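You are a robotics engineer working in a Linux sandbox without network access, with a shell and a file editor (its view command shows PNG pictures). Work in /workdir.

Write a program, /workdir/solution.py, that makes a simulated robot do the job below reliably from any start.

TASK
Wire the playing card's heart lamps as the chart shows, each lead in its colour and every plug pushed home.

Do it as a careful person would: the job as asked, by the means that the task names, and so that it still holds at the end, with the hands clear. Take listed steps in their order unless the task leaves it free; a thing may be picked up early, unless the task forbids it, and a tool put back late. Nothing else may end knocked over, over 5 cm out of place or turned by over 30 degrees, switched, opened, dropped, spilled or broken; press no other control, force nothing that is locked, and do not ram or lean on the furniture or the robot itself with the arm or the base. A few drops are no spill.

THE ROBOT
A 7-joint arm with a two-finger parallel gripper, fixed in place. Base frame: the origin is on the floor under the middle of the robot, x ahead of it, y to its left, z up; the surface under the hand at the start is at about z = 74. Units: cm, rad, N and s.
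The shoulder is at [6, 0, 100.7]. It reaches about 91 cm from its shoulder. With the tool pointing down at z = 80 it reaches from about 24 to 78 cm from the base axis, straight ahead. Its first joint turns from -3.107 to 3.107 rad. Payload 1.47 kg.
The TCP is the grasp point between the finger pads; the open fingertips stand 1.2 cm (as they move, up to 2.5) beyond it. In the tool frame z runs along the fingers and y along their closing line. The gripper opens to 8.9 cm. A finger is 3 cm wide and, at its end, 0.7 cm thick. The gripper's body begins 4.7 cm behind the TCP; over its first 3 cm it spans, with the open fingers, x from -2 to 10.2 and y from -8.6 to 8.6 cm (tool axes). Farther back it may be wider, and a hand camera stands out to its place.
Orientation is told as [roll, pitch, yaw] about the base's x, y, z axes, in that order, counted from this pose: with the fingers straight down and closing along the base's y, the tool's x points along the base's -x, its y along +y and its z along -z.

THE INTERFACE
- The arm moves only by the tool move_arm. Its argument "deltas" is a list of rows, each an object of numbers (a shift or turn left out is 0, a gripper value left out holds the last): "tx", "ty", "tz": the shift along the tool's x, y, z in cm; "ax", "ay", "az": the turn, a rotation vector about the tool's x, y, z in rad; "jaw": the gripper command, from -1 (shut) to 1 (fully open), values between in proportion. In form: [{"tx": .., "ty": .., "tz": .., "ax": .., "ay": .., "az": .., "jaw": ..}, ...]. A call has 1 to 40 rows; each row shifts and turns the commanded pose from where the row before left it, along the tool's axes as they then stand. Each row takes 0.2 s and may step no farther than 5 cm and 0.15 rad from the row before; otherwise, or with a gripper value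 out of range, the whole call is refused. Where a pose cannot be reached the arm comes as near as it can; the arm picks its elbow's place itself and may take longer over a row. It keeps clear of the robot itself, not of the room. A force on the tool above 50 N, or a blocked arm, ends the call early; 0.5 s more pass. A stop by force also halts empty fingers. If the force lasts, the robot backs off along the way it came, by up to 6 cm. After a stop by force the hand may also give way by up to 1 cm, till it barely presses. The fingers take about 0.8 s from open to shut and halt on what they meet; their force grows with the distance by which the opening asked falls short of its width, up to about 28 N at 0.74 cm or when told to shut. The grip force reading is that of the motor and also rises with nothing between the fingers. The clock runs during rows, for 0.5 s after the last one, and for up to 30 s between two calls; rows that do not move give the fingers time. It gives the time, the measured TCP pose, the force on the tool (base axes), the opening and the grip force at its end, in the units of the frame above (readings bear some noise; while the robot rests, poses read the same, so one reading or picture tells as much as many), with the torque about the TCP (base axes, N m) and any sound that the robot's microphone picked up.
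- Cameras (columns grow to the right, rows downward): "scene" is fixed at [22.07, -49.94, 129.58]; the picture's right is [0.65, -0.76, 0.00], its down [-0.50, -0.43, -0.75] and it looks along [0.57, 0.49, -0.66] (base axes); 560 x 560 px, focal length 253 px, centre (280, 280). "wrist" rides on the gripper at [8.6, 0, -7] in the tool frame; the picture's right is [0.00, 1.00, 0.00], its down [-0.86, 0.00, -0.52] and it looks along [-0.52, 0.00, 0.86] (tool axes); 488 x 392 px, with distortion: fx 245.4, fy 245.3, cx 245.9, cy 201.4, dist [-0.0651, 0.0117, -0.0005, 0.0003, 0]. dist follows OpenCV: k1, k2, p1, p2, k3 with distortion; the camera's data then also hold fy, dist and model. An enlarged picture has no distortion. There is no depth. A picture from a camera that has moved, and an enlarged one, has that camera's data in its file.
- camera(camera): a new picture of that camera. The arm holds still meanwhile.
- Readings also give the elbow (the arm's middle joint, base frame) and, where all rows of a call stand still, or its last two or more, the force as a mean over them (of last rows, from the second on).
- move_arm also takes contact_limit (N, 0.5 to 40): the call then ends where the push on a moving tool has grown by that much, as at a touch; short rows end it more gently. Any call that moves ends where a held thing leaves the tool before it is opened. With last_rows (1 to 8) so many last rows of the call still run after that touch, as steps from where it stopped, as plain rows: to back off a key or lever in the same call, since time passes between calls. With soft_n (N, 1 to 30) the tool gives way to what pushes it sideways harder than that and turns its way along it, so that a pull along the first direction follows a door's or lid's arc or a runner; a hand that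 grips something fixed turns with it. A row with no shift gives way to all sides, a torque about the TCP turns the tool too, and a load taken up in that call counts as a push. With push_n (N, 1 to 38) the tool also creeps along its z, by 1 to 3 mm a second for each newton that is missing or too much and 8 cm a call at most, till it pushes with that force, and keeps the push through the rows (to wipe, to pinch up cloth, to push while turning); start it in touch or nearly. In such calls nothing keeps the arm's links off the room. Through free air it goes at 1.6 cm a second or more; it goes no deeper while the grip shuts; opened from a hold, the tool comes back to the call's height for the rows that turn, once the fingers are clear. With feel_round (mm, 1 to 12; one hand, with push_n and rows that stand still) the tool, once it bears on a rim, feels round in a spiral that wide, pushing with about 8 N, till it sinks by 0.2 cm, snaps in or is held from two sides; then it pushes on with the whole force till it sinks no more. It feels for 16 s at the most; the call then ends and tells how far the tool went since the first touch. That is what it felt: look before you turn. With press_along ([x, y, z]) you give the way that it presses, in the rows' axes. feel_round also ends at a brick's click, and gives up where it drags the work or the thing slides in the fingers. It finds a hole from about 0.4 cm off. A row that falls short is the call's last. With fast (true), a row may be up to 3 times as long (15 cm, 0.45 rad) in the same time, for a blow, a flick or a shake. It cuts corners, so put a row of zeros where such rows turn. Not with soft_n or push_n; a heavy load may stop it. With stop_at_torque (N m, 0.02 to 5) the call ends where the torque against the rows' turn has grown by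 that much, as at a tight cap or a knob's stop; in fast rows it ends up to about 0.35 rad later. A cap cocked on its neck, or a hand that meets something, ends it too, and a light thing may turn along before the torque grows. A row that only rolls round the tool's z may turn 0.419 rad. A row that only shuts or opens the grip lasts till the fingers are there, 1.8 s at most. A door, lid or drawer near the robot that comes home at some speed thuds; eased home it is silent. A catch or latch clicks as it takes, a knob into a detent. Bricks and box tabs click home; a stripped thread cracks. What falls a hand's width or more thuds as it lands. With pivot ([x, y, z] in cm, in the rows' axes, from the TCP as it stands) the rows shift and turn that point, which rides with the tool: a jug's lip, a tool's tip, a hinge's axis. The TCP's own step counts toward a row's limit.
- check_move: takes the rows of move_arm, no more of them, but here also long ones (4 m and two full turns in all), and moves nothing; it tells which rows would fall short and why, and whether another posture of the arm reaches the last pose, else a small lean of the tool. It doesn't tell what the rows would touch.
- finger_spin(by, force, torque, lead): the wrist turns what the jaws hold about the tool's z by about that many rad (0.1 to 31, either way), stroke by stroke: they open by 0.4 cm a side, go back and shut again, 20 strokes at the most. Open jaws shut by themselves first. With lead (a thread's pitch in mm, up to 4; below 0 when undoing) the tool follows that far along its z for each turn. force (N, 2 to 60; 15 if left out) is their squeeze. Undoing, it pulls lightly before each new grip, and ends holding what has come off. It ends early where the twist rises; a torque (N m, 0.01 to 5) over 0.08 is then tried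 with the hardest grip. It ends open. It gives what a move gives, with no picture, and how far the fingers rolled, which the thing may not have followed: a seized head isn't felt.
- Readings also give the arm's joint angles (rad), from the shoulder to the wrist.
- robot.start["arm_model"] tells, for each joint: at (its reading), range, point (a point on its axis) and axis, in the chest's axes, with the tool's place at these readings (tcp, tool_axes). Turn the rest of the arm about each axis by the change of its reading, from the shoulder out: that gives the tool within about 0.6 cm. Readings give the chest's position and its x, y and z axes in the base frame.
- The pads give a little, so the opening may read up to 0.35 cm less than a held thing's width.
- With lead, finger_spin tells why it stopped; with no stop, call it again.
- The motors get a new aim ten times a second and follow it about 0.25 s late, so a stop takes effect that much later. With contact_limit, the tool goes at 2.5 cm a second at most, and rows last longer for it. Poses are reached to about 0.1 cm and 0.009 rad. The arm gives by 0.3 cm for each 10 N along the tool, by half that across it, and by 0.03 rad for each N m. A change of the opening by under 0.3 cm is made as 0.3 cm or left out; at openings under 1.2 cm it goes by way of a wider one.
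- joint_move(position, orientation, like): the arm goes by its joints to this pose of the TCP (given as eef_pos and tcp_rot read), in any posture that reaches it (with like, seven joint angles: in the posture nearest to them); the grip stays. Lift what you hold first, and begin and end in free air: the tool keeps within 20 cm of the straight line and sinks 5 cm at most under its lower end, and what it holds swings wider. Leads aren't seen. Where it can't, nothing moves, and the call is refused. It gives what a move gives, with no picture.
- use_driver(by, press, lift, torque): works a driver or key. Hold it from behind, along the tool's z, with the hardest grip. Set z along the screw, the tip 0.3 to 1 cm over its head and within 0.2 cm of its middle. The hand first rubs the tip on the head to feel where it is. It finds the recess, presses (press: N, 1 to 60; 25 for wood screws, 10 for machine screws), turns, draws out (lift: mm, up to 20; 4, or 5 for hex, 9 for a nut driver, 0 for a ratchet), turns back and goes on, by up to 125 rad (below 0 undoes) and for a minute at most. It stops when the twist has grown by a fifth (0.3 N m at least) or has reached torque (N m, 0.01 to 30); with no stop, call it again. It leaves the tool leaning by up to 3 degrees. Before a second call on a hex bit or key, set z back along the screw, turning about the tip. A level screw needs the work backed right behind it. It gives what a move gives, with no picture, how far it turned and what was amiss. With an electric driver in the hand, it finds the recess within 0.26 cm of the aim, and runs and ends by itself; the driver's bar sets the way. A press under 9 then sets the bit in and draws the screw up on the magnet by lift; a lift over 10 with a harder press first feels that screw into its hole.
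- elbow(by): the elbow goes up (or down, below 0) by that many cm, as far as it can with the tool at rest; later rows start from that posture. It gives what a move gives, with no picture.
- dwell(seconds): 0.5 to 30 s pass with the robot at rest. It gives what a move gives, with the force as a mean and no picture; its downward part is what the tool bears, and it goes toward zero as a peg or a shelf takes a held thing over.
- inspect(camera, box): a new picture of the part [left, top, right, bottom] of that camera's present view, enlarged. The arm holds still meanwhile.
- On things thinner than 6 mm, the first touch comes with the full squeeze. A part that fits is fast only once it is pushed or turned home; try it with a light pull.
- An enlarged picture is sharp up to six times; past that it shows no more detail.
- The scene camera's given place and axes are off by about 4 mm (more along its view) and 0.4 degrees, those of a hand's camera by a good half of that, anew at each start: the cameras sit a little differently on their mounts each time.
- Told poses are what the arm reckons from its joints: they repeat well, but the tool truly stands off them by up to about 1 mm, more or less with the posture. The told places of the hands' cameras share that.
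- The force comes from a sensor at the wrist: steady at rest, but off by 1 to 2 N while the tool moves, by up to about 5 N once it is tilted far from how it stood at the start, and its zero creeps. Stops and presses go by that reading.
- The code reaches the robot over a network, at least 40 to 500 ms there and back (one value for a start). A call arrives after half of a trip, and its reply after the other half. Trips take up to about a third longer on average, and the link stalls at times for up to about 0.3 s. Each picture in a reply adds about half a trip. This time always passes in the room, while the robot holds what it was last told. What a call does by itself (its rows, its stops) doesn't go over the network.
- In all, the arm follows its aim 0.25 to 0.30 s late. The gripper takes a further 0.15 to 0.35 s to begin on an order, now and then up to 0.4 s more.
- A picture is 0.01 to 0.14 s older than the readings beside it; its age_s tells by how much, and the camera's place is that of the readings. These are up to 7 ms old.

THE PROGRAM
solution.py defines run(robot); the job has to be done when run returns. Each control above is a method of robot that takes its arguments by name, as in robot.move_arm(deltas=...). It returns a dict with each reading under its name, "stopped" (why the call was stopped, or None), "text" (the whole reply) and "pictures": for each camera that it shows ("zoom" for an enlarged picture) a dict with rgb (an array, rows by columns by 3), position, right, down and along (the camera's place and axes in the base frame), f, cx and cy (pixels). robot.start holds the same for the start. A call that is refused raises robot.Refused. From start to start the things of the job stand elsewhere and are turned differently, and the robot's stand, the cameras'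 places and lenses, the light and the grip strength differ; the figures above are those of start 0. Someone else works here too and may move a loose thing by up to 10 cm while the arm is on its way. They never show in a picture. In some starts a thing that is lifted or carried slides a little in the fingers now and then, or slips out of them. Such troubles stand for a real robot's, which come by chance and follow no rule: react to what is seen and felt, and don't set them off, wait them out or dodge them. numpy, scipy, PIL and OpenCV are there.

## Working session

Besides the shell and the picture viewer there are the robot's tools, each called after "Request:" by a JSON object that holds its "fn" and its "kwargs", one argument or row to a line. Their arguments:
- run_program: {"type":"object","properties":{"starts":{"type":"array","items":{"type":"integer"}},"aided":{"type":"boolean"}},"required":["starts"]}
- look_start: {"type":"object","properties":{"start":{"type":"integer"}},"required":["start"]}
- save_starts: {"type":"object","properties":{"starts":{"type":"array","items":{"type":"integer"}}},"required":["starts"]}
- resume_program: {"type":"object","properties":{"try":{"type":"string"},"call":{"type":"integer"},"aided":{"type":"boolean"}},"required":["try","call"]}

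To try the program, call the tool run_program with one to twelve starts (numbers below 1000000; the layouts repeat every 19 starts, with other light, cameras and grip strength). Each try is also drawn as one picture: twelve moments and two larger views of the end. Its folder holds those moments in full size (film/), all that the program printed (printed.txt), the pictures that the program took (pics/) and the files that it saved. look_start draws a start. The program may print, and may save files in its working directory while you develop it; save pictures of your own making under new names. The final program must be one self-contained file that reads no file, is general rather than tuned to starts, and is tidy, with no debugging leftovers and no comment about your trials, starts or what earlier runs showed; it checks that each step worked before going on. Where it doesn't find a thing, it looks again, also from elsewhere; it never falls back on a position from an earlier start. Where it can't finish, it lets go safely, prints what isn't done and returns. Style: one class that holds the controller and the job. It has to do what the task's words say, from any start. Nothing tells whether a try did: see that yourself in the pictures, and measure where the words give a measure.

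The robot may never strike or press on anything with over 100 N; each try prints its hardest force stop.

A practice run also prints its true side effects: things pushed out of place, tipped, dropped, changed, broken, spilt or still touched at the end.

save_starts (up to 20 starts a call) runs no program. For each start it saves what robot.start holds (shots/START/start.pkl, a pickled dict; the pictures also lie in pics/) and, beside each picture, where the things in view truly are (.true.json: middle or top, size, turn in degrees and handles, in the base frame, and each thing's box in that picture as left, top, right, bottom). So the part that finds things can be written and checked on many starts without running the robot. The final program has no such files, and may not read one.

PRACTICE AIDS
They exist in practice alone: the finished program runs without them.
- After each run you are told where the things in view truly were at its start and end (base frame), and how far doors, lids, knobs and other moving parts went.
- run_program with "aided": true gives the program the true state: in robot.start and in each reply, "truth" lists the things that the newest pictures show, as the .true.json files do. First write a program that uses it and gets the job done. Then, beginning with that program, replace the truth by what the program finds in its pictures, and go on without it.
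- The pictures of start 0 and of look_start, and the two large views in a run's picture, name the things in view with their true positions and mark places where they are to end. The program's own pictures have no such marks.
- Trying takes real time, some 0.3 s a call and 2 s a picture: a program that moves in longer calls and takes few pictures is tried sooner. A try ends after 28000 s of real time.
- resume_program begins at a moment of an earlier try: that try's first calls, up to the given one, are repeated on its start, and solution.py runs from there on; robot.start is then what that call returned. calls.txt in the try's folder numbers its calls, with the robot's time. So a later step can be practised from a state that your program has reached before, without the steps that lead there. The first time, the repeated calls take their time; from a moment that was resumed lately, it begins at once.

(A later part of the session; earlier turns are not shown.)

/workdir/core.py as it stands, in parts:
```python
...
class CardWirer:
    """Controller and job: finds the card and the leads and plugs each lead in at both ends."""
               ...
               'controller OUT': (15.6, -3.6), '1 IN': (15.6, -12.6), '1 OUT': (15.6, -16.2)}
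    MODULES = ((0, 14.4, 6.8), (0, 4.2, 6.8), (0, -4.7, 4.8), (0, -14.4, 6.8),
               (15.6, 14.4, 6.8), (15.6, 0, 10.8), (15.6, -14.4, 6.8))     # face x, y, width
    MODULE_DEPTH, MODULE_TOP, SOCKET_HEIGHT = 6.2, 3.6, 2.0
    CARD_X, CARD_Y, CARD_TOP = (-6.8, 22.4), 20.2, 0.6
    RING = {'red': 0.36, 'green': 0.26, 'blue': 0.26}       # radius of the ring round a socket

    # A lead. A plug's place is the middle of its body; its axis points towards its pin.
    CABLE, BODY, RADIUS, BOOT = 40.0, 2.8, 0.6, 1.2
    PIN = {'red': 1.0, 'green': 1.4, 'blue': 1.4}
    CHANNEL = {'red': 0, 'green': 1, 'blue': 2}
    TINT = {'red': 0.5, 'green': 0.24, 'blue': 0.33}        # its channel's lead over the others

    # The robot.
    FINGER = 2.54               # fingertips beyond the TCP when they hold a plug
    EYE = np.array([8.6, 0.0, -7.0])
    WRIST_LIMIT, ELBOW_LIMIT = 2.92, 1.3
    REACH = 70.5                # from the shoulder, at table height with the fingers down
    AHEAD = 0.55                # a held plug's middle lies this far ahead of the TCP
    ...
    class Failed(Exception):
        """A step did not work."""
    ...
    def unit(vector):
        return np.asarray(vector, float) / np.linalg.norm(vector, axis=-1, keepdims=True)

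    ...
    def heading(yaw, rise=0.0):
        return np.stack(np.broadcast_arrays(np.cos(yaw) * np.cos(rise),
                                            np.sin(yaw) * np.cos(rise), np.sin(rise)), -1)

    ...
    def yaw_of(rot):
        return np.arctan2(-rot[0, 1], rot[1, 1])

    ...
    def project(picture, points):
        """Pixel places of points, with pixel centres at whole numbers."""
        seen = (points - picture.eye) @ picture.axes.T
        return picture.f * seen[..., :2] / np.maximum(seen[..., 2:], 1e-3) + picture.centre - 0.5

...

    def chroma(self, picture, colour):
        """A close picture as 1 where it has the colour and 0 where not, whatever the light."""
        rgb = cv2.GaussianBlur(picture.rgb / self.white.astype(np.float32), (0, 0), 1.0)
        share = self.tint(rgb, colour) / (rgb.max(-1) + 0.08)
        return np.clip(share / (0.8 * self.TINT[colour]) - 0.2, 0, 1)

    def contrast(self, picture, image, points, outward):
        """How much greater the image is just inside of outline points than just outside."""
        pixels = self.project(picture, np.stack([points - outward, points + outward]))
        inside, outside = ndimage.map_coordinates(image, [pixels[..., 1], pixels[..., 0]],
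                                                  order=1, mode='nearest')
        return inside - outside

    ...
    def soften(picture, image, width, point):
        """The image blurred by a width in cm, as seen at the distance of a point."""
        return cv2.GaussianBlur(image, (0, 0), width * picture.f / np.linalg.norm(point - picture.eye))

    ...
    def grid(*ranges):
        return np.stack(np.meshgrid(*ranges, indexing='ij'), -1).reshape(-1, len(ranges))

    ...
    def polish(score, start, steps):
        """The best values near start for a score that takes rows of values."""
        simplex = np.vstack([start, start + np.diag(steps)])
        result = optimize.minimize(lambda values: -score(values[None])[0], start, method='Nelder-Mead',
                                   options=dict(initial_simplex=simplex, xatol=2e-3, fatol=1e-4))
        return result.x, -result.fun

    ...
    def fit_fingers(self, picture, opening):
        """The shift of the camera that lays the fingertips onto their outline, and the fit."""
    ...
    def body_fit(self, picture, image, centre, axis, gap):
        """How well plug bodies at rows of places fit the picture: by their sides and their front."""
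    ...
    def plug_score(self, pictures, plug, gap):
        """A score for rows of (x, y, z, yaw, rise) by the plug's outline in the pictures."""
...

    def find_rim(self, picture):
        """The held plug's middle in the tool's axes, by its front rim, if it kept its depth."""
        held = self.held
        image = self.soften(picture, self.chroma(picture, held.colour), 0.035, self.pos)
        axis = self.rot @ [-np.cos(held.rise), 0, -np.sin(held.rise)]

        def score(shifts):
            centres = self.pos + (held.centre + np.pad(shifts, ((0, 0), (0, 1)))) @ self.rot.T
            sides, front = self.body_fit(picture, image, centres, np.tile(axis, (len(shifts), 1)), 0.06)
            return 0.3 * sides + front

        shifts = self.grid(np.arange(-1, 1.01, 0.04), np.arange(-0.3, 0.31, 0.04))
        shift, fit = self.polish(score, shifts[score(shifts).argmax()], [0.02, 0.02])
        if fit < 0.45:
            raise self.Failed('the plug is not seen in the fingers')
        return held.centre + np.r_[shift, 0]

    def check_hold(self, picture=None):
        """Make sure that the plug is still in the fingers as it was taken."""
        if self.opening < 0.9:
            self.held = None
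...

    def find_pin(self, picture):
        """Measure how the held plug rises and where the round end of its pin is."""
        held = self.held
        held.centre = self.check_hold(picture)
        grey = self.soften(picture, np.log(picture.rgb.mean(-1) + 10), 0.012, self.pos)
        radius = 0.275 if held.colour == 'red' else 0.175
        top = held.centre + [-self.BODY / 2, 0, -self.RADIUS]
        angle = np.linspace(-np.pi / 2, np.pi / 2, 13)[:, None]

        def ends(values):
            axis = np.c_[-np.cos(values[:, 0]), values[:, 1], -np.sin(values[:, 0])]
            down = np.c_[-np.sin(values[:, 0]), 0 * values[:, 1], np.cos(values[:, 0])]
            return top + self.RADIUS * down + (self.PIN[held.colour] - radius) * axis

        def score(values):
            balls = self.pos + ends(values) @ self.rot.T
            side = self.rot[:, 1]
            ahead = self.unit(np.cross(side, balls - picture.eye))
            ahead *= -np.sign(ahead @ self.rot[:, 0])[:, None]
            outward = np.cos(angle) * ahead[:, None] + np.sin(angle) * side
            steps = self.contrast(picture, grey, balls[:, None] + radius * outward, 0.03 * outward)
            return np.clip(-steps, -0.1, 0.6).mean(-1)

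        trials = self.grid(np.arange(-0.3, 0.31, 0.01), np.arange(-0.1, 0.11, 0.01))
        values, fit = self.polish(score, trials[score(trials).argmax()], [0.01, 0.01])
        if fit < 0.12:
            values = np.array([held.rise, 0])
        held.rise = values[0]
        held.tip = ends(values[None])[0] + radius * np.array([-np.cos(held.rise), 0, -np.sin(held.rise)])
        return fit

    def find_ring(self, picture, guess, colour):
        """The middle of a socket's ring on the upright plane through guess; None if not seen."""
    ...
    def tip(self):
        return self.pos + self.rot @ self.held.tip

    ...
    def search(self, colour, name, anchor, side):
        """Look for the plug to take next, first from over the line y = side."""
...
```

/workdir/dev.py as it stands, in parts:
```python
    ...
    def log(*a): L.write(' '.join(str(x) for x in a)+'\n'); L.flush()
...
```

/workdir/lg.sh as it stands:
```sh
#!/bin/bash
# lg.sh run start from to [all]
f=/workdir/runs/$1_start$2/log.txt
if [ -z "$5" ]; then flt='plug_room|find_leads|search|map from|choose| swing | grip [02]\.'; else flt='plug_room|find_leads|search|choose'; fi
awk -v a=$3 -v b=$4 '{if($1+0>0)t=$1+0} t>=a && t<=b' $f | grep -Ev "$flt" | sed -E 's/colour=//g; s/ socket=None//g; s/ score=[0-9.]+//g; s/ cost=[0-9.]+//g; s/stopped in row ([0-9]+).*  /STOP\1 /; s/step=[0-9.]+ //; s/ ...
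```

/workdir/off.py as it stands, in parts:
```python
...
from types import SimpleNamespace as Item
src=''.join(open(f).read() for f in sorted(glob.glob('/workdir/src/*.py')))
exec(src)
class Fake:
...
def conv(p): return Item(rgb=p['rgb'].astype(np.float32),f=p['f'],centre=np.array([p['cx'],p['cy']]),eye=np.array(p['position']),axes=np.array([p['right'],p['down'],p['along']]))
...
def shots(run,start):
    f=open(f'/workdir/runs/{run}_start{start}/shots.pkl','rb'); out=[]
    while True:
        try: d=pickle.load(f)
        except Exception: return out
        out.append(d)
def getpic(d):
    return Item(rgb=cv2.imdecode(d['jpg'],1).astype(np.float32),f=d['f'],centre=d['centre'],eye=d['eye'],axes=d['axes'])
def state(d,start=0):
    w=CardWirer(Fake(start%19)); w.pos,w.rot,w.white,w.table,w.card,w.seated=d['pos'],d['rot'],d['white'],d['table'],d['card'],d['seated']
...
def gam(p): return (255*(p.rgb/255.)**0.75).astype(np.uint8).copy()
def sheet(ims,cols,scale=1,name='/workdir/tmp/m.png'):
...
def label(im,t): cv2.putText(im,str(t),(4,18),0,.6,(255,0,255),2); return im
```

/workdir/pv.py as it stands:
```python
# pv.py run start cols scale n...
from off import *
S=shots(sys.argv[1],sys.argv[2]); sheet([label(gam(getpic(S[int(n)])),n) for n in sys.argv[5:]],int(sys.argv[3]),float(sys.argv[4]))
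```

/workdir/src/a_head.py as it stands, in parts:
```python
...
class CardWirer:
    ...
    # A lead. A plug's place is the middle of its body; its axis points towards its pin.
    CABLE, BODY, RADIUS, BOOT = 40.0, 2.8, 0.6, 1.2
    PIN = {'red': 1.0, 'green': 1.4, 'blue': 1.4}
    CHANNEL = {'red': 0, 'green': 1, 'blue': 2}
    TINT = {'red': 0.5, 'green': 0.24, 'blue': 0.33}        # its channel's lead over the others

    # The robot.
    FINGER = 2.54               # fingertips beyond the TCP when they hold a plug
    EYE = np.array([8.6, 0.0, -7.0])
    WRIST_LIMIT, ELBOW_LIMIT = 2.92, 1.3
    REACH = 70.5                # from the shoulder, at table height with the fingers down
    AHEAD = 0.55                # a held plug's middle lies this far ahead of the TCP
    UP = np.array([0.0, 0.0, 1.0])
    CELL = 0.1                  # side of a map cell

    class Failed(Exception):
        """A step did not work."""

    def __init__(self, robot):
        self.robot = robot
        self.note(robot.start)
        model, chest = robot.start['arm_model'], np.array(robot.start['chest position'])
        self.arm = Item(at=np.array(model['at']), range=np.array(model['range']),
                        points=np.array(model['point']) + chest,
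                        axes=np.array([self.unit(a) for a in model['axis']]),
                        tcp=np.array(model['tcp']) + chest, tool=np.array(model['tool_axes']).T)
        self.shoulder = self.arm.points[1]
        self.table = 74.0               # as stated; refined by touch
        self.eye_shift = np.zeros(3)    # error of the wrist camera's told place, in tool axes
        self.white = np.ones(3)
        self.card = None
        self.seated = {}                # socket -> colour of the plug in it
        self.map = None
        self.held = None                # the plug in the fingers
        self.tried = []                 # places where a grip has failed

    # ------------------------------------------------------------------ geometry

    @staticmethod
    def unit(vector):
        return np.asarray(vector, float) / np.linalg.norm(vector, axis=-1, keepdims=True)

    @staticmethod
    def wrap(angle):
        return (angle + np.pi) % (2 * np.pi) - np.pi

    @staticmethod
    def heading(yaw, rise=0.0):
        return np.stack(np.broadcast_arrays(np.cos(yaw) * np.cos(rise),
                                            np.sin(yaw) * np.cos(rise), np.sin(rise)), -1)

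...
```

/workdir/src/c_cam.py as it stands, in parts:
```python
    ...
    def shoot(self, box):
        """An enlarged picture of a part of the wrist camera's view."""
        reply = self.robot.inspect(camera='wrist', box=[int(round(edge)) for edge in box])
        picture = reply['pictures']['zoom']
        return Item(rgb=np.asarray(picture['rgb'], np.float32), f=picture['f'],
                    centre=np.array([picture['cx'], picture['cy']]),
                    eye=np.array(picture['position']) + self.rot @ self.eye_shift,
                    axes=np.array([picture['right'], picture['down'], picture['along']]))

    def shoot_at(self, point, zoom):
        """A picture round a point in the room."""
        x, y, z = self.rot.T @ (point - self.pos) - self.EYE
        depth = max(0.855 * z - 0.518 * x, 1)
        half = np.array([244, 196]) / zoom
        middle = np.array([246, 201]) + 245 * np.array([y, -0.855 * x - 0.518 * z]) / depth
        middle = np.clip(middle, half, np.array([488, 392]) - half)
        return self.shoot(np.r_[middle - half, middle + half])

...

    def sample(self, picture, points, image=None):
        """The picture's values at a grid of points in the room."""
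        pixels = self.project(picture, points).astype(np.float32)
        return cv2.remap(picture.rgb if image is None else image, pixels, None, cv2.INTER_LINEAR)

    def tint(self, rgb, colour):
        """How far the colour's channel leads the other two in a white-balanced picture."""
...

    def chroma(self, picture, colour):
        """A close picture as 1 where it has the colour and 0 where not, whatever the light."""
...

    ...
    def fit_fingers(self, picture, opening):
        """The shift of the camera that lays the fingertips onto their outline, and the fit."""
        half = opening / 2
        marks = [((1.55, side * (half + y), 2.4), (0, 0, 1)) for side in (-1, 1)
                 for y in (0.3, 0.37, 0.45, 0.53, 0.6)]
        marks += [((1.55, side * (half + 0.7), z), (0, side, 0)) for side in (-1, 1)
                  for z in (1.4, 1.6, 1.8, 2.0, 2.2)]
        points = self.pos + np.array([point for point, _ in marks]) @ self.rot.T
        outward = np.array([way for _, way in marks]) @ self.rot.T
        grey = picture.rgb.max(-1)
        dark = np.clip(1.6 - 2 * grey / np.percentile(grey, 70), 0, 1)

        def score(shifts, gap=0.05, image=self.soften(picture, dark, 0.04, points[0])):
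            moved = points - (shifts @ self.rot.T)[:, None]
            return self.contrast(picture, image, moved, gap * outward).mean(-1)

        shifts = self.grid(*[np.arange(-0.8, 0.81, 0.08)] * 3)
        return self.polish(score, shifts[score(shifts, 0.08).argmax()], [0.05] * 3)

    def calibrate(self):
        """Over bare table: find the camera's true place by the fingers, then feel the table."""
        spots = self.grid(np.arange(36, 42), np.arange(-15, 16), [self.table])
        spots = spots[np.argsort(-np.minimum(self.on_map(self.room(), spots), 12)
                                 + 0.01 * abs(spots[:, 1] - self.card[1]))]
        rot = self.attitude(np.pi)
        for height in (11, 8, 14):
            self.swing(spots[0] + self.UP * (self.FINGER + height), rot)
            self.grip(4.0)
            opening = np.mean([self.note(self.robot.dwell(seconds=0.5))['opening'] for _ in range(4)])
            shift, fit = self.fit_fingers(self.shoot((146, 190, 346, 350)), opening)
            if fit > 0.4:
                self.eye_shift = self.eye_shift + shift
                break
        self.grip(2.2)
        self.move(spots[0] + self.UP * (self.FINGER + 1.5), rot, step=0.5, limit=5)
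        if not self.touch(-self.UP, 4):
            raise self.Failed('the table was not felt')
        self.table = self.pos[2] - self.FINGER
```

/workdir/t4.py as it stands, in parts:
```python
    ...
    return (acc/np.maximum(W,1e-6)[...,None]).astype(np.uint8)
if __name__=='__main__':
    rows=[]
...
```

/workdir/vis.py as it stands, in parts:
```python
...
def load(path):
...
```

```bash
cd /workdir && cat > t9.py <<'EOF'
from off import *
for i in range(0,19,3):
    w=CardWirer(Fake(i)); p=w.robot.start['pictures']['wrist']
    print(i,np.round(w.rot.T@(np.array(p['position'])-w.pos),2),np.round(np.array([p['right'],p['along']])@w.rot,4).tolist(),p['f'],p['cx'],p['cy'])
S=shots('013',14); ims=[]
for a in (19,35,44):
    w=state(S[a],14); P=[getpic(S[a]),getpic(S[a+1])]
    pose={19:[59.6,27.77,74.38,-0.23,-0.09],35:[55.4,34.85,74.35,0.6,-0.08],44:[42.91,-6.98,74.29,-0.13,-0.08]}[a]
    for p in P:
        im=gam(p); c=np.array(pose[:3]); ax=w.heading(pose[3],pose[4]); view=w.unit(c-p.eye); side=w.unit(np.cross(ax,view)); up=np.cross(ax,side)
        im=cv2.resize(im,None,fx=3,fy=3,interpolation=cv2.INTER_CUBIC)
        pts=[c+t*ax+s*0.6*side for t in np.linspace(-1.4,1.4,9) for s in(-1,1)]+[c+e*1.4*ax+0.6*(np.sin(t)*side+np.cos(t)*up) for t in np.arange(0,6.28,.4) for e in (1,-1)]+[c+2.8*ax]
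        for q in w.project(p,np.array(pts)): cv2.circle(im,tuple(np.int32((q+.5)*3)),2,(255,0,255),-1)
        m=np.int32(w.project(p,c)*3); ims.append(im[max(m[1]-250,0):m[1]+280,m[0]-130:m[0]+130])
sheet(ims,6)
EOF
python3 t9.py
```

```text
0 [ 8.52 -0.02 -7.01] [[-0.0011, 1.0, 0.0015], [-0.5171, -0.0018, 0.8559]] 245.4 245.9 201.4
3 [ 8.55  0.08 -7.02] [[0.0002, 1.0, -0.0004], [-0.5167, 0.0004, 0.8562]] 245.4 245.9 201.4
6 [ 8.64 -0.04 -6.99] [[0.0012, 1.0, -0.0003], [-0.518, 0.0009, 0.8553]] 245.4 245.9 201.4
9 [ 8.58 -0.08 -6.98] [[0.0008, 1.0, 0.0023], [-0.515, -0.0015, 0.8572]] 245.4 245.9 201.4
12 [ 8.64  0.   -6.97] [[-0.0008, 1.0, -0.0017], [-0.5176, 0.0011, 0.8556]] 245.4 245.9 201.4
15 [ 8.52  0.02 -6.98] [[0.0008, 1.0, -0.0009], [-0.5162, 0.0012, 0.8565]] 245.4 245.9 201.4
18 [ 8.61  0.05 -7.  ] [[0.0002, 1.0, -0.0004], [-0.5171, 0.0004, 0.8559]] 245.4 245.9 201.4
```

View /workdir/tmp/m.png

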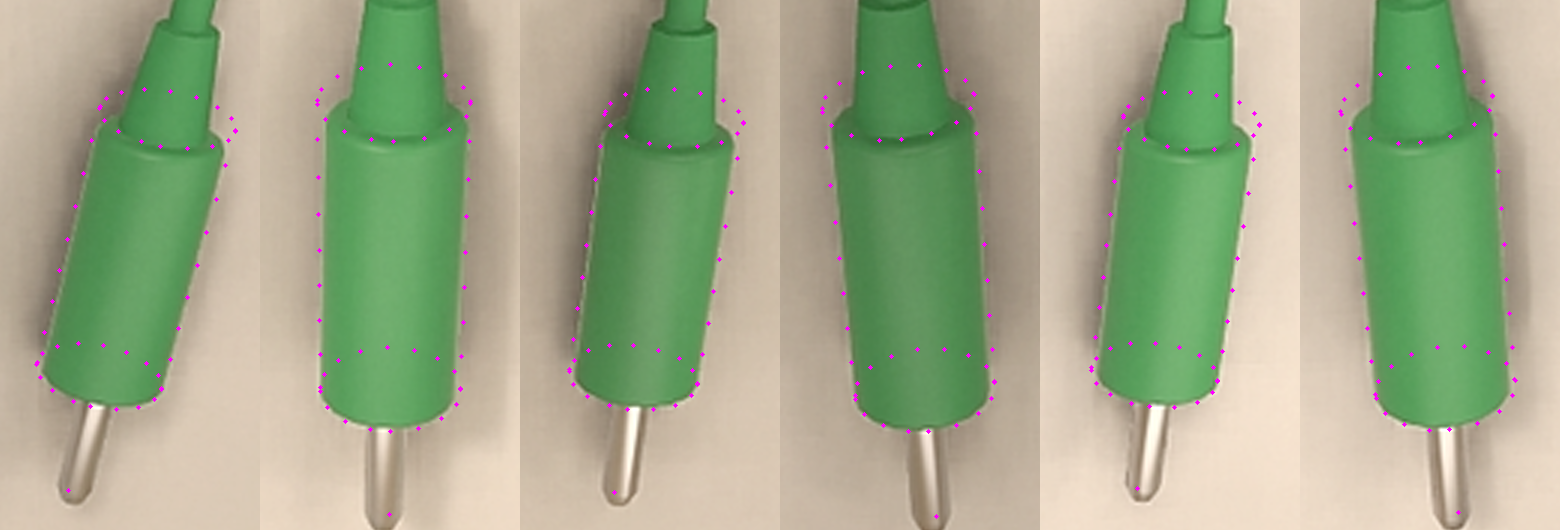

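```bash
cd /workdir && cat > t9.py <<'EOF'
from off import *
import re
cases=[]
for st in (5,14):
    S=shots('013',st)
    for l in open(f'runs/013_start{st}/log.txt'):
        m=re.search(r'fit_plug \(<pic (\d+)>.*-> \((\[.*\]),',l)
        if m: cases.append((st,S,int(m[1]),eval(m[2])))
for st,S,a,pose in cases:
    w=state(S[a],st); P=[getpic(S[a]),getpic(S[a+1])]; out=f'{st} {a}'
    for R in (0.6,0.58,0.565,0.55,0.535):
        w.RADIUS=R
        plug=Item(colour='green',pos=np.array(pose[:3]))
        q,f=w.polish(w.plug_score(P,plug,0.09),np.r_[pose[:2],74.6,pose[3],0],[0.05,0.05,0.1,0.02,0.05])
        out+=f' | R{R} z{q[2]:.2f} r{q[4]:+.2f} f{f:.3f}'
    print(out)
EOF
python3 t9.py
```

```text
5 13 | R0.6 z74.43 r-0.10 f0.862 | R0.58 z74.44 r-0.08 f0.872 | R0.565 z74.44 r-0.07 f0.862 | R0.55 z74.46 r-0.04 f0.840 | R0.535 z74.48 r-0.03 f0.804
5 20 | R0.6 z74.37 r-0.08 f0.860 | R0.58 z74.38 r-0.06 f0.870 | R0.565 z74.39 r-0.04 f0.860 | R0.55 z74.40 r-0.03 f0.838 | R0.535 z74.43 r-0.01 f0.802
14 19 | R0.6 z74.38 r-0.09 f0.866 | R0.58 z74.38 r-0.07 f0.878 | R0.565 z74.40 r-0.05 f0.871 | R0.55 z74.41 r-0.04 f0.849 | R0.535 z74.42 r-0.03 f0.815
14 35 | R0.6 z74.36 r-0.08 f0.869 | R0.58 z74.36 r-0.07 f0.879 | R0.565 z74.37 r-0.04 f0.870 | R0.55 z74.38 r-0.03 f0.847 | R0.535 z74.39 r-0.01 f0.812
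14 44 | R0.6 z74.29 r-0.08 f0.866 | R0.58 z74.29 r-0.06 f0.882 | R0.565 z74.30 r-0.05 f0.877 | R0.55 z74.31 r-0.03 f0.858 | R0.535 z74.32 r-0.01 f0.825
14 60 | R0.6 z74.42 r-0.12 f0.866 | R0.58 z74.44 r-0.11 f0.878 | R0.565 z74.44 r-0.10 f0.870 | R0.55 z74.46 r-0.08 f0.847 | R0.535 z74.47 r-0.06 f0.812
14 69 | R0.6 z74.34 r-0.09 f0.865 | R0.58 z74.34 r-0.08 f0.880 | R0.565 z74.36 r-0.06 f0.874 | R0.55 z74.36 r-0.04 f0.854 | R0.535 z74.38 r-0.02 f0.820
14 91 | R0.6 z74.34 r-0.09 f0.860 | R0.58 z74.35 r-0.07 f0.879 | R0.565 z74.36 r-0.06 f0.877 | R0.55 z74.37 r-0.04 f0.860 | R0.535 z74.38 r-0.03 f0.829
```

```bash
cd /workdir && cat > t10.py <<'EOF'
from off import *
d=pickle.load(open('scan/0.pkl','rb')); print(d.keys(), {k:(v if k!='rgb' else v.shape) for k,v in d['fing'].items()})
R=[]
for i in range(19):
    d=pickle.load(open(f'scan/{i}.pkl','rb')); w=CardWirer(Fake(i)); p=conv(d['fing'])
    A=np.array([[0,1,0],[-.856,0,-.517],[-.517,0,.856]])
    w.rot=p.axes.T@A; w.pos=p.eye-w.rot@w.EYE
    s,f=w.fit_fingers(p,4.0); R.append(np.r_[s,f])
R=np.array(R); print(np.round(R,2).tolist()); print(R.mean(0),R.std(0))
al=R[:,:3]@A.T; print('camera axes',al.mean(0),al.std(0))
ims=[]
for st in (5,14):
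    S=shots('013',st); p=getpic(S[4]); w=state(S[4],st); p.eye=w.pos+w.rot@w.EYE; p.axes=A@w.rot.T
    s,f=w.fit_fingers(p,3.99); print(st,s,f); p.eye=p.eye+w.rot@s
    im=cv2.resize(gam(p),None,fx=2,fy=2,interpolation=cv2.INTER_CUBIC)
    marks = [(1.55, side * (2 + y), 2.4) for side in (-1, 1) for y in (0,0.3, 0.45, 0.6,0.7)]+[(x, side * (2.7),z) for side in (-1, 1) for z in (1.4, 1.8, 2.2,2.4) for x in (1.55,-1.5)]
    for q in w.project(p,w.pos+np.array(marks)@w.rot.T): cv2.circle(im,tuple(np.int32((q+.5)*2)),2,(255,0,255),-1)
    ims.append(im[:600])
sheet(ims,2,0.8)
EOF
python3 t10.py
```

```text
dict_keys(['fing', 'fing0', 'L0a', 'L0b', 'L0.63a', 'L0.63b', 'C0.63a', 'C0.63b', 'C0a', 'C0b', 'chart', 'R0a', 'R0b', 'R0.63a', 'R0.63b']) {'position': array([ 37.72,  26.72, 106.31]), 'right': array([ 0.0014,  1.    , -0.0018]), 'down': array([ 8.551e-01, -2.000e-04,  5.185e-01]), 'along': array([ 0.5185, -0.0023, -0.8551]), 'f': 578.6, 'cx': 243.8, 'cy': 27.8, 'age_s': 0.039, 'rgb': (392, 488, 3), 'o': {'stopped': None, 'text': "clock: 1.4\neef_pos: [46.25, 26.74, 99.32]\ntcp_rot: [0.0, 0.0, 0.0]\nforce: [0.2, 0.3, 0.1]\nmean force: [-0.01, 0.01, -0.02]\nft_torque: [-0.04, 0.03, 0.0]\nopening: 4.0\ngripper_force: 0.0\njoint angles: [0.426, 0.03, 0.164, 1.932, -0.007, 1.182, -2.55]\nelbow: [11.1, 3.27, 129.79]\njoints allow a turn about the tool's z of: [5.585, -0.349]\nchest position: [-0.01, 0.01, 100.7]\nchest axes: [[1.0, 0.0, 0.0], [0.0, 1.0, 0.0], [0.0, 0.0, 1.0]]", 'clock': 1.4, 'eef_pos': [46.25, 26.74, 99.32], 'tcp_rot': [0.0, 0.0, 0.0], 'force': [0.2, 0.3, 0.1], 'mean force': [-0.01, 0.01, -0.02], 'ft_torque': [-0.04, 0.03, 0.0], 'opening': 4.0, 'gripper_force': 0.0, 'joint angles': [0.426, 0.03, 0.164, 1.932, -0.007, 1.182, -2.55], 'elbow': [11.1, 3.27, 129.79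], "joints allow a turn about the tool's z of": [5.585, -0.349], 'chest position': [-0.01, 0.01, 100.7], 'chest axes': [[1.0, 0.0, 0.0], [0.0, 1.0, 0.0], [0.0, 0.0, 1.0]]}}
[[-0.13, 0.26, 0.01, 0.62], [0.05, -0.04, 0.45, 0.57], [0.09, 0.13, 0.15, 0.55], [-0.31, 0.07, 0.81, 0.61], [-0.01, 0.1, -0.37, 0.61], [0.03, 0.14, -0.32, 0.58], [-0.1, -0.16, 0.1, 0.46], [-0.19, -0.15, 0.54, 0.66], [-0.16, -0.01, 0.28, 0.44], [-0.26, -0.19, 0.01, 0.63], [-0.2, -0.05, -0.04, 0.54], [-0.29, 0.06, 0.19, 0.66], [-0.06, -0.11, 0.3, 0.59], [-0.11, -0.15, 0.09, 0.66], [-0.23, -0.0, 0.28, 0.45], [0.07, 0.0, 0.52, 0.5], [0.02, -0.11, 0.1, 0.55], [-0.53, 0.24, -0.67, 0.39], [0.28, -0.04, 0.16, 0.6]]
[-0.10637461 -0.00138607  0.13678575  0.56191383] [0.17851876 0.12893639 0.33379811 0.07802216]
camera axes [-0.00138607  0.02033843  0.17208428] [0.12893639 0.24992723 0.28430632]
5 [ 0.06792399  0.14096275 -0.36786338] 0.6363515853881836
14 [-0.20449484 -0.00190696  0.2141416 ] 0.6698125600814819
```

View /workdir/tmp/m.png

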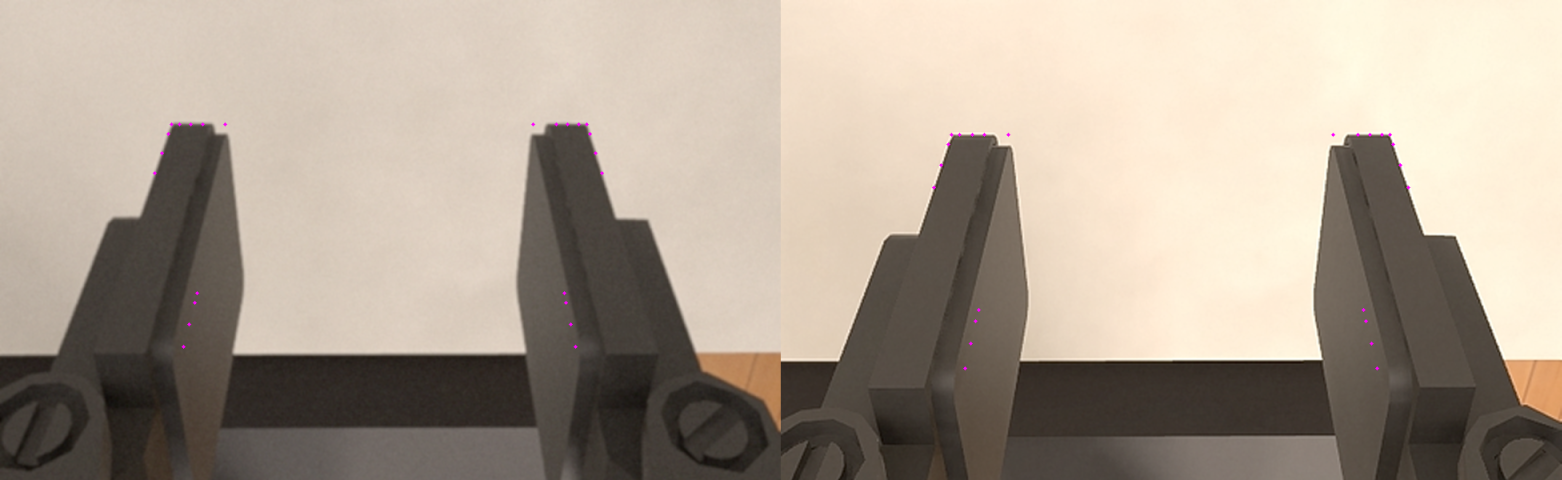

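```bash
cd /workdir && python3 pv.py 013 14 3 0.9 54 55 105; W=200 ./lg.sh 013 14 905 1020 | sed -E 's/\{green pos[^}]*\}//; s/ end=.*//; s/ j \[[^]]*\]//' | tail -32
```

```text
950 move [54.38,14.28,78.95] <rot -0.00 -0.17> limit=2.00 -> False @ [53.4,14.38,78.92] F [0.4,0.2,1.1] o 1.11 STOP11 #620
952 move [54.38,14.28,78.95] <rot -0.00 -0.17> limit=2.00 -> False @ [53.4,14.35,78.91] F [0.1,0.5,1.0] o 1.11 STOP3 #622
955 move [54.38,14.28,78.95] <rot -0.00 -0.17> limit=2.00 -> False @ [53.4,14.33,78.96] F [-0.5,0.3,1.0] o 1.11 STOP3 #624
956 touch [1.0,0,0.0] 1.80 -> True @ [53.4,14.33,78.96] F [-0.1,0.0,1.0] o 1.11 #625
957 move [52.3,14.37,78.26] <rot -0.00 -0.17> limit=8 -> True @ [52.29,14.4,78.28] F [0.9,0.1,0.9] o 1.11 #626
957 find_ring <pic 103> [56.35,14.56,75.71] green -> [56.35,14.54,75.71]
957 >push_home [56.35,14.54,75.79]
959 move [53.1,14.35,78.34] <rot -0.00 -0.17> limit=8 -> True @ [53.15,14.29,78.35] F [0.6,-0.4,1.1] o 1.11 #628
960 move [53.1,14.35,78.34] <rot -0.00 -0.17> limit=8 -> True @ [53.03,14.39,78.34] F [0.9,0.2,0.9] o 1.11 #629
960 move [53.1,14.35,78.34] <rot -0.00 -0.17> limit=8 -> True @ [53.13,14.34,78.33] F [0.8,-0.1,1.4] o 1.11 #630
965 move [54.23,14.35,78.34] <rot 0.00 -0.17> limit=6 rest=2 -> False @ [53.84,14.36,78.3] F [0.1,0.2,0.7] o 1.11 STOP12 #632
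968 move [56.34,14.36,78.31] <rot 0.00 -0.17> limit=17.60 rest=2 -> False @ [54.09,14.35,78.27] F [-0.2,0.3,0.4] o 1.11 STOP11 #634
970 move [54.01,14.44,78.18] -> True @ [54.08,14.38,78.26] F [-2.0,-0.7,1.4] o 1.11 #636
973 move [53.99,14.36,78.26] -> True @ [54.07,14.38,78.25] F [1.8,-0.7,0.3] o 1.11 #638
975 move [54.14,14.35,78.21] -> True @ [54.07,14.38,78.25] F [1.1,-0.5,1.5] o 1.11 #640
976 find_rim <pic 104> -> [-0.46,0.19,2.26]
981 move [56.57,14.38,78.26] <rot 0.00 -0.17> limit=24.00 rest=2 -> False @ [54.85,14.36,78.03] F [1.2,0.7,-2.3] o 1.11 stopped in row 17: the force on the tool changed b SNAP #644
983 move [54.82,14.3,77.81] -> True @ [54.83,14.35,78.01] F [-3.0,-1.6,-0.3] o 1.11 #646
986 move [54.7,14.3,77.95] -> True @ [54.83,14.35,78.0] F [0.9,0.5,-0.9] o 1.11 #648
988 move [54.87,14.41,77.94] -> True @ [54.82,14.34,78.0] F [-0.6,0.7,3.5] o 1.11 #650
990 move [54.77,14.37,78.08] -> True @ [54.82,14.35,78.0] F [3.1,0.1,0.5] o 1.11 #652
990 find_rim <pic 105> -> [-1.17,0.14,2.26]
990 push_home -> True
993 move [54.57,14.35,78.0] rest=2 -> True @ [54.81,14.35,77.99] F [8.1,0.8,-1.7] o 1.11 #655
995 move [54.98,14.36,77.91] -> True @ [54.82,14.35,77.99] F [2.3,-0.6,3.3] o 1.11 #657
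997 move [54.82,14.31,78.06] -> True @ [54.81,14.35,77.98] F [5.6,0.5,0.5] o 1.11 #659
999 move [54.9,14.36,77.97] -> True @ [54.81,14.35,77.99] F [2.2,-0.3,2.0] o 1.11 #661
1001 move [54.75,14.34,78.02] -> True @ [54.81,14.35,77.99] F [3.3,-0.4,0.2] o 1.11 #663
1006 move [54.71,14.34,87.54] limit=10 -> True @ [54.76,14.32,87.56] F [0.9,0.3,1.2] o 2.25 #665
1006 connect -> -7.55
1008 grip 0 -> None @ [54.76,14.32,87.55] F [0.7,0.1,1.0] o 0.0 #666
real 1764 s
```

View /workdir/tmp/m.png

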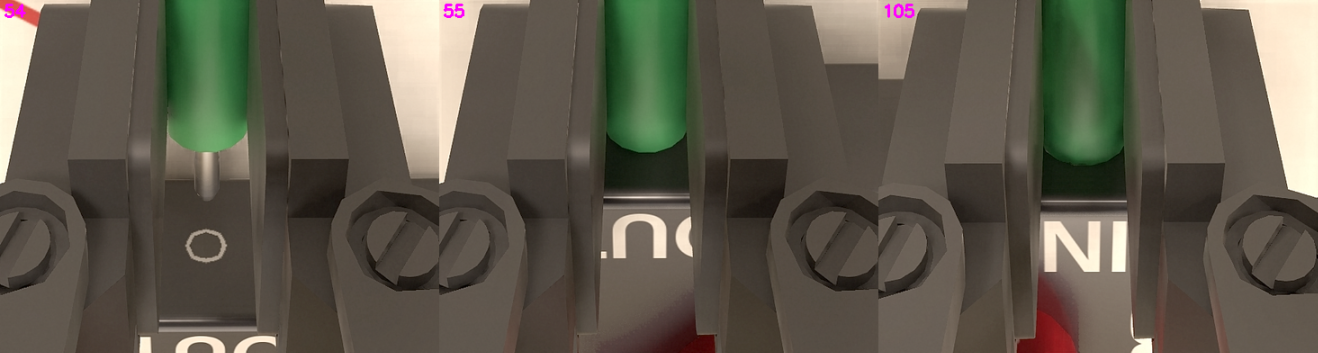

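```bash
cd /workdir && python3 - <<'EOF'
import re
def sub(f,a,b,n=1):
    s=open(f).read(); assert s.count(a)>=1,(f,a); s=s.replace(a,b) if n==0 else s.replace(a,b,n); open(f,'w').write(s)
A='src/a_head.py'; C='src/c_cam.py'; E='src/e_pick.py'; F='src/f_insert.py'
sub(A,"""    EYE = np.array([8.6, 0.0, -7.0])
""","""    EYE = np.array([8.6, 0.0, -7.0])        # the wrist camera as built, in the tool's axes
    VIEW = np.array([[0, 1, 0], [-0.856, 0, -0.517], [-0.517, 0, 0.856]])   # right, down, along
""")
sub(A,"        self.eye_shift = np.zeros(3)    # error of the wrist camera's told place, in tool axes\n","        self.eye = self.EYE             # refined by a look at the fingers\n")
sub(C,"""                    eye=np.array(picture['position']) + self.rot @ self.eye_shift,
                    axes=np.array([picture['right'], picture['down'], picture['along']]))""",
"""                    eye=self.pos + self.rot @ self.eye, axes=self.VIEW @ self.rot.T)""")
sub(C,"""        x, y, z = self.rot.T @ (point - self.pos) - self.EYE
        depth = max(0.855 * z - 0.518 * x, 1)
        half = np.array([244, 196]) / zoom
        middle = np.array([246, 201]) + 245 * np.array([y, -0.855 * x - 0.518 * z]) / depth
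""","""        seen = self.VIEW @ (self.rot.T @ (point - self.pos) - self.eye)
        half = np.array([244, 196]) / zoom
        middle = np.array([246, 201]) + 245 * seen[:2] / max(seen[2], 1)
""")
sub(C,"side * (half + 0.7), z)","side * (half + 0.745), z)")
sub(C,"self.eye_shift = self.eye_shift + shift","self.eye = self.eye + shift")
sub(C,"""    @staticmethod
    def ray(picture, pixel):
        return np.r_[(pixel + 0.5 - picture.centre) / picture.f, 1] @ picture.axes

""","")
sub(C,"""    def sample(self, picture, points, image=None):""","""    def sample(self, picture, points):""")
sub(C,"picture.rgb if image is None else image, pixels","picture.rgb, pixels")
EOF
cat > t11.py <<'EOF'
from off import *
def load(run,st):
    S=shots(run,st); p=getpic(S[4]); w=state(S[4],st); p.eye=w.pos+w.rot@w.EYE; p.axes=w.VIEW@w.rot.T
    s,f=w.fit_fingers(p,3.99); eye=w.EYE+s
    def get(i):
        w=state(S[i],st); p=getpic(S[i]); p.eye=w.pos+w.rot@eye; p.axes=w.VIEW@w.rot.T; return w,p
    return S,get
if __name__=='__main__':
  ims=[]
  for st,ids in((5,(23,25,27)),(14,(22,24,52,55,105))):
    S,get=load('013',st)
    for i in ids:
        w,p=get(i); rgb=cv2.GaussianBlur(p.rgb/w.white.astype(np.float32),(0,0),1.0); t=w.tint(rgb,'green')
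        cols=[w.chroma(p,'green'),t/(rgb.max(-1)+0.3)/0.2,t/0.25]
        ims.append(np.vstack([np.repeat(np.uint8(np.clip(c[60:260,150:340],0,1)*255)[...,None],3,2) for c in cols]))
  sheet(ims,8)
EOF
python3 t11.py
```

```text
(no output)
```

View /workdir/tmp/m.png

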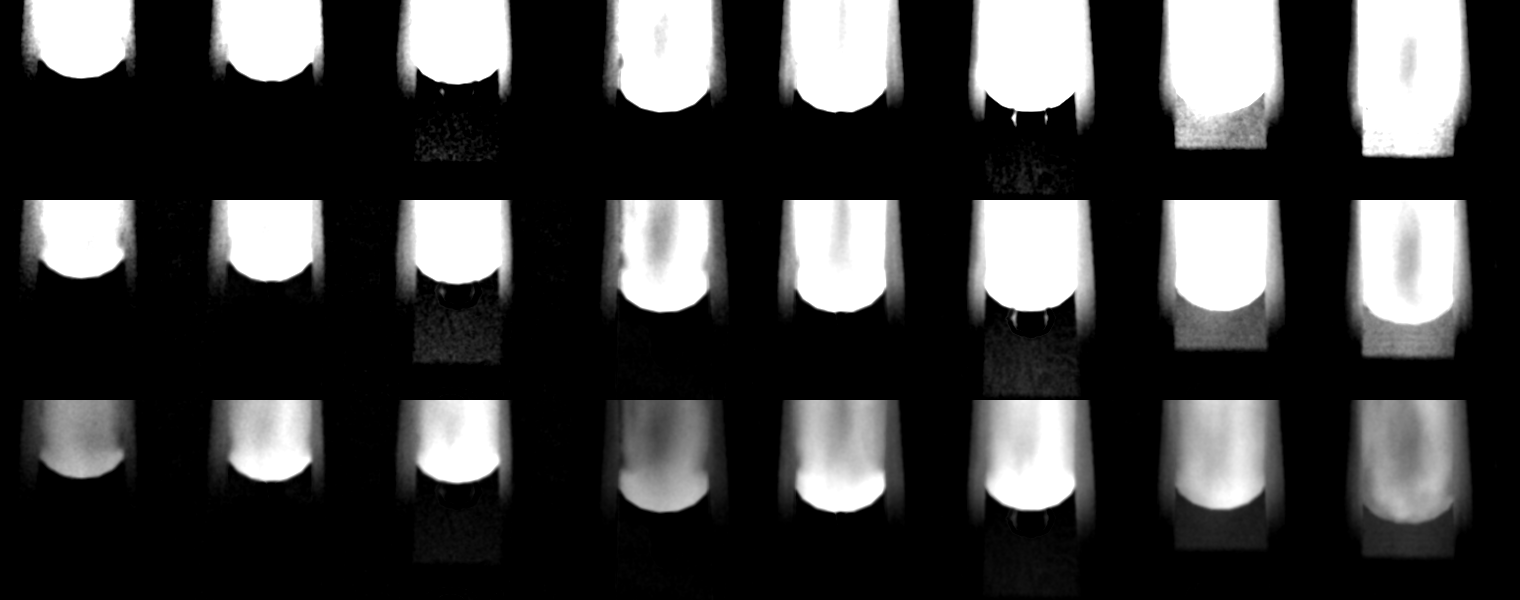

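```bash
cd /workdir && cat > ed.py <<'EOF'
import re
A,B,C,D,E,F,G=['/workdir/src/'+n+'.py' for n in 'a_head b_arm c_cam d_leads e_pick f_insert g_job'.split()]
def sub(f,a,b):
    s=open(f).read(); assert s.count(a)==1,(f,s.count(a),a); open(f,'w').write(s.replace(a,b))
def method(f,name,new):
    """replace a whole method (with decorator) by new text ('' deletes)"""
    s=open(f).read()
    m=re.search(r'(    @staticmethod\n)?    def '+name+r'\(.*?(?=^    def |^    @static|^    # ---|^def |\Z)',s,re.S|re.M); assert m,name
    new=new.strip('\n'); new=new+'\n\n' if new else ''
    open(f,'w').write(s[:m.start()]+new+s[m.end():])
EOF
python3 - <<'EOF'
from ed import *
method(C,'chroma','''
    def chroma(self, picture, colour):
        """A close picture as 1 where it has the colour and 0 where not."""
        tint = self.tint(cv2.GaussianBlur(picture.rgb, (0, 0), 1.0) / self.white, colour)
        full = np.clip(np.percentile(tint, 99), 0.5 * self.TINT[colour], 1.2 * self.TINT[colour])
        return np.clip(tint / full, 0, 1).astype(np.float32)
''')
sub(A,"    CABLE, BODY, RADIUS, BOOT = 40.0, 2.8, 0.6, 1.2\n    PIN = {'red': 1.0, 'green': 1.4, 'blue': 1.4}\n",
"    CABLE, BODY, RADIUS, BOOT = 40.0, 2.8, 0.58, 1.2\n    PIN = {'red': 1.0, 'green': 1.4, 'blue': 1.4}\n    PIN_RADIUS = {'red': 0.275, 'green': 0.175, 'blue': 0.175}\n")
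method(E,'find_rim','''
    def find_rim(self, picture):
        """The held plug's middle in the tool's axes, by its front rim, if it lies level and at
        the depth at which it was taken."""
        held = self.held
        image = self.soften(picture, self.chroma(picture, held.colour), 0.03, self.pos)

        def score(shifts):
            centres = self.pos + (held.centre + np.pad(shifts, ((0, 0), (0, 1)))) @ self.rot.T
            axes = np.tile(-self.rot[:, 0], (len(shifts), 1))
            sides, front = self.body_fit(picture, image, centres, axes, 0.05)
            return 0.2 * sides + front

        shifts = self.grid(np.arange(-1.2, 1.21, 0.04), np.arange(-0.24, 0.25, 0.04))
        shift, fit = self.polish(score, shifts[score(shifts).argmax()], [0.02, 0.02])
        if fit < 0.3:
            raise self.Failed('the plug is not seen in the fingers')
        self.dbg=fit
        return held.centre + np.r_[shift, 0]
''')
method(F,'find_pin','''
    def find_pin(self, picture):
        """Measure how the held plug rises and where the round end of its pin is."""
        held = self.held
        grey = self.soften(picture, np.log(picture.rgb.mean(-1) + 10), 0.012, self.pos)
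        radius, length = self.PIN_RADIUS[held.colour], self.PIN[held.colour]
        top = held.centre + [-self.BODY / 2, 0, -self.RADIUS]
        angle = np.r_[[-1] * 4, np.linspace(-1, 1, 15), [1] * 4][:, None] * np.pi / 2
        back = np.r_[0.4:0:-0.1, [0] * 15, 0.1:0.45:0.1][:, None] * (length - 0.6)

        def axes(values):
            return np.c_[-np.cos(values[:, 0]), values[:, 1], -np.sin(values[:, 0])]

        def balls(values):
            down = np.c_[-np.sin(values[:, 0]), 0 * values[:, 1], np.cos(values[:, 0])]
            return top + self.RADIUS * down + (length - radius) * axes(values)

        def score(values):
            ball, side = self.pos + balls(values) @ self.rot.T, self.rot[:, 1]
            ahead = self.unit(np.cross(ball - picture.eye, side))
            ahead *= -np.sign(ahead @ self.rot[:, 0])[:, None]
            outward = np.cos(angle) * ahead[:, None] + np.sin(angle) * side
            outline = ball[:, None] + radius * outward - back * (axes(values) @ self.rot.T)[:, None]
            steps = self.contrast(picture, grey, outline, 0.025 * outward)
            return np.tanh(np.maximum(-steps, 0.6 * steps) / 0.25).mean(-1)

        trials = self.grid(np.arange(-0.35, 0.351, 0.01), np.arange(-0.08, 0.081, 0.01))
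        values, fit = self.polish(score, trials[score(trials).argmax()], [0.01, 0.01])
        held.rise = values[0]
        held.tip = (balls(values[None]) + radius * axes(values[None]))[0]
        return fit
''')
EOF
cat > t12.py <<'EOF'
from t11 import *
ims=[]
for st in (5,14):
    S,get=load('013',st)
    for i in [i for i,d in enumerate(S) if d['held']]:
        w,p=get(i); w.held.centre=np.array([-0.4,0,1.96]); w.held.centre=c=w.find_rim(p)
        if w.pos[0]>53.5 and w.pos[2]<79 and abs(w.yaw_of(w.rot))<.05: print(st,i,'in',np.round(c[:2],2),'%.2f'%w.dbg,end=' | '); continue
        f=w.find_pin(p); print(st,i,np.round(c[:2],2),'%.2f rise %.2f y %.2f fit %.2f'%(w.dbg,w.held.rise,w.held.tip[1],f),end=' | ')
        im=gam(p); q=w.project(p,w.pos+w.rot@w.held.tip); m=np.int32(q)
        im=cv2.resize(im[m[1]-70:m[1]+20,m[0]-30:m[0]+30],None,fx=2,fy=2,interpolation=cv2.INTER_CUBIC)
        b=w.held.tip-0.175*np.array([-np.cos(w.held.rise),0,-np.sin(w.held.rise)]); q=(w.project(p,w.pos+w.rot@b)-m+[30.5,70.5])*2
        r=2*0.175*p.f/((w.pos+w.rot@b-p.eye)@p.axes[2])
        for a in np.linspace(0,np.pi,5): cv2.circle(im,tuple(np.int32(q+(r)*np.array([np.cos(a),np.sin(a)]))),1,(255,0,255),-1)
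        ims.append(label(im,i))
sheet(ims,13)
EOF
python3 t12.py
```

```text
5 23 [-0.13 -0.  ] 0.86 rise 0.07 y -0.02 fit 0.54 | 5 24 [-0.13  0.  ] 0.86 rise 0.07 y -0.01 fit 0.77 | 5 25 [-0.14  0.  ] 0.85 rise 0.05 y 0.01 fit 0.52 | 5 26 [-0.14  0.  ] 0.85 rise 0.05 y 0.00 fit 0.50 | 5 27 in [-0.17  0.  ] 0.82 | 5 28 in [-0.21  0.  ] 0.82 | 5 29 [-0.18  0.  ] 0.85 rise 0.09 y -0.00 fit 0.58 | 5 30 [-0.19  0.  ] 0.85 rise 0.08 y -0.00 fit 0.67 | 5 31 in [-0.22 -0.  ] 0.81 | 5 32 in [-0.23 -0.  ] 0.81 | 14 22 [-0.3   0.01] 0.87 rise 0.09 y 0.01 fit 0.72 | 14 23 [-0.3  0. ] 0.88 rise 0.09 y 0.00 fit 0.93 | 14 24 [-0.31  0.01] 0.87 rise 0.09 y -0.00 fit 0.71 | 14 38 [-0.2   0.01] 0.89 rise 0.08 y 0.00 fit 0.72 | 14 39 [-0.2   0.01] 0.89 rise 0.08 y 0.00 fit 0.81 | 14 47 [-0.24 -0.  ] 0.82 rise 0.07 y -0.02 fit 0.81 | 14 48 [-0.23  0.  ] 0.83 rise 0.08 y -0.01 fit 0.95 | 14 49 [-0.25  0.  ] 0.86 rise 0.06 y -0.01 fit 0.70 | 14 50 [-0.25  0.  ] 0.86 rise 0.06 y -0.02 fit 0.62 | 14 51 in [-0.25  0.  ] 0.84 | 14 52 in [-0.27  0.01] 0.83 | 14 53 [-0.25  0.01] 0.86 rise 0.06 y 0.00 fit 0.74 | 14 54 [-0.25  0.01] 0.86 rise 0.07 y -0.01 fit 0.52 | 14 55 in [-0.25  0.  ] 0.64 | 14 63 [-0.2 -0. ] 0.87 rise 0.10 y 0.01 fit 0.65 | 14 64 [-0.19 -0.  ] 0.88 rise 0.10 y 0.00 fit 0.77 | 14 72 [-0.25  0.  ] 0.86 rise 0.10 y -0.01 fit 0.74 | 14 73 [-0.25 -0.  ] 0.88 rise 0.10 y -0.02 fit 0.92 | 14 74 [-0.25 -0.  ] 0.87 rise 0.09 y 0.00 fit 0.73 | 14 75 [-0.25 -0.  ] 0.87 rise 0.09 y -0.01 fit 0.54 | 14 76 in [-0.26 -0.  ] 0.82 | 14 77 in [-0.26 -0.  ] 0.77 | 14 78 [-0.24  0.  ] 0.87 rise 0.10 y -0.02 fit 0.73 | 14 79 [-0.23 -0.  ] 0.87 rise 0.06 y -0.00 fit 0.66 | 14 80 [-0.23 -0.  ] 0.87 rise 0.10 y -0.01 fit 0.75 | 14 81 [-0.24 -0.  ] 0.87 rise -0.12 y 0.03 fit 0.55 | 14 82 in [-0.24  0.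  ] 0.84 | 14 83 in [-0.29  0.  ] 0.75 | 14 84 [-0.29  0.  ] 0.84 rise 0.15 y -0.01 fit 0.72 | 14 85 [-0.29 -0.  ] 0.81 rise -0.06 y 0.03 fit 0.59 | 14 86 [-0.29 -0.  ] 0.81 rise 0.14 y -0.01 fit 0.74 | 14 94 [-0.32  0.  ] 0.83 rise 0.08 y -0.00 fit 0.77 | 14 95 [-0.31 -0.  ] 0.87 rise 0.08 y -0.00 fit 0.97 | 14 96 [-0.32 -0.  ] 0.88 rise 0.07 y 0.01 fit 0.67 | 14 97 [-0.32 -0.  ] 0.87 rise -0.13 y 0.01 fit 0.58 | 14 98 in [-0.34 -0.  ] 0.84 | 14 99 in [-0.37 -0.  ] 0.84 | 14 100 [-0.34  0.  ] 0.87 rise 0.05 y 0.00 fit 0.79 | 14 101 [-0.34 -0.  ] 0.88 rise -0.11 y -0.02 fit 0.58 | 14 102 [-0.34  0.  ] 0.88 rise 0.09 y -0.01 fit 0.86 | 14 103 [-0.35  0.  ] 0.87 rise 0.07 y -0.01 fit 0.57 | 14 104 in [-0.35  0.  ] 0.87 | 14 105 in [-0.4   0.01] 0.45 | 
```

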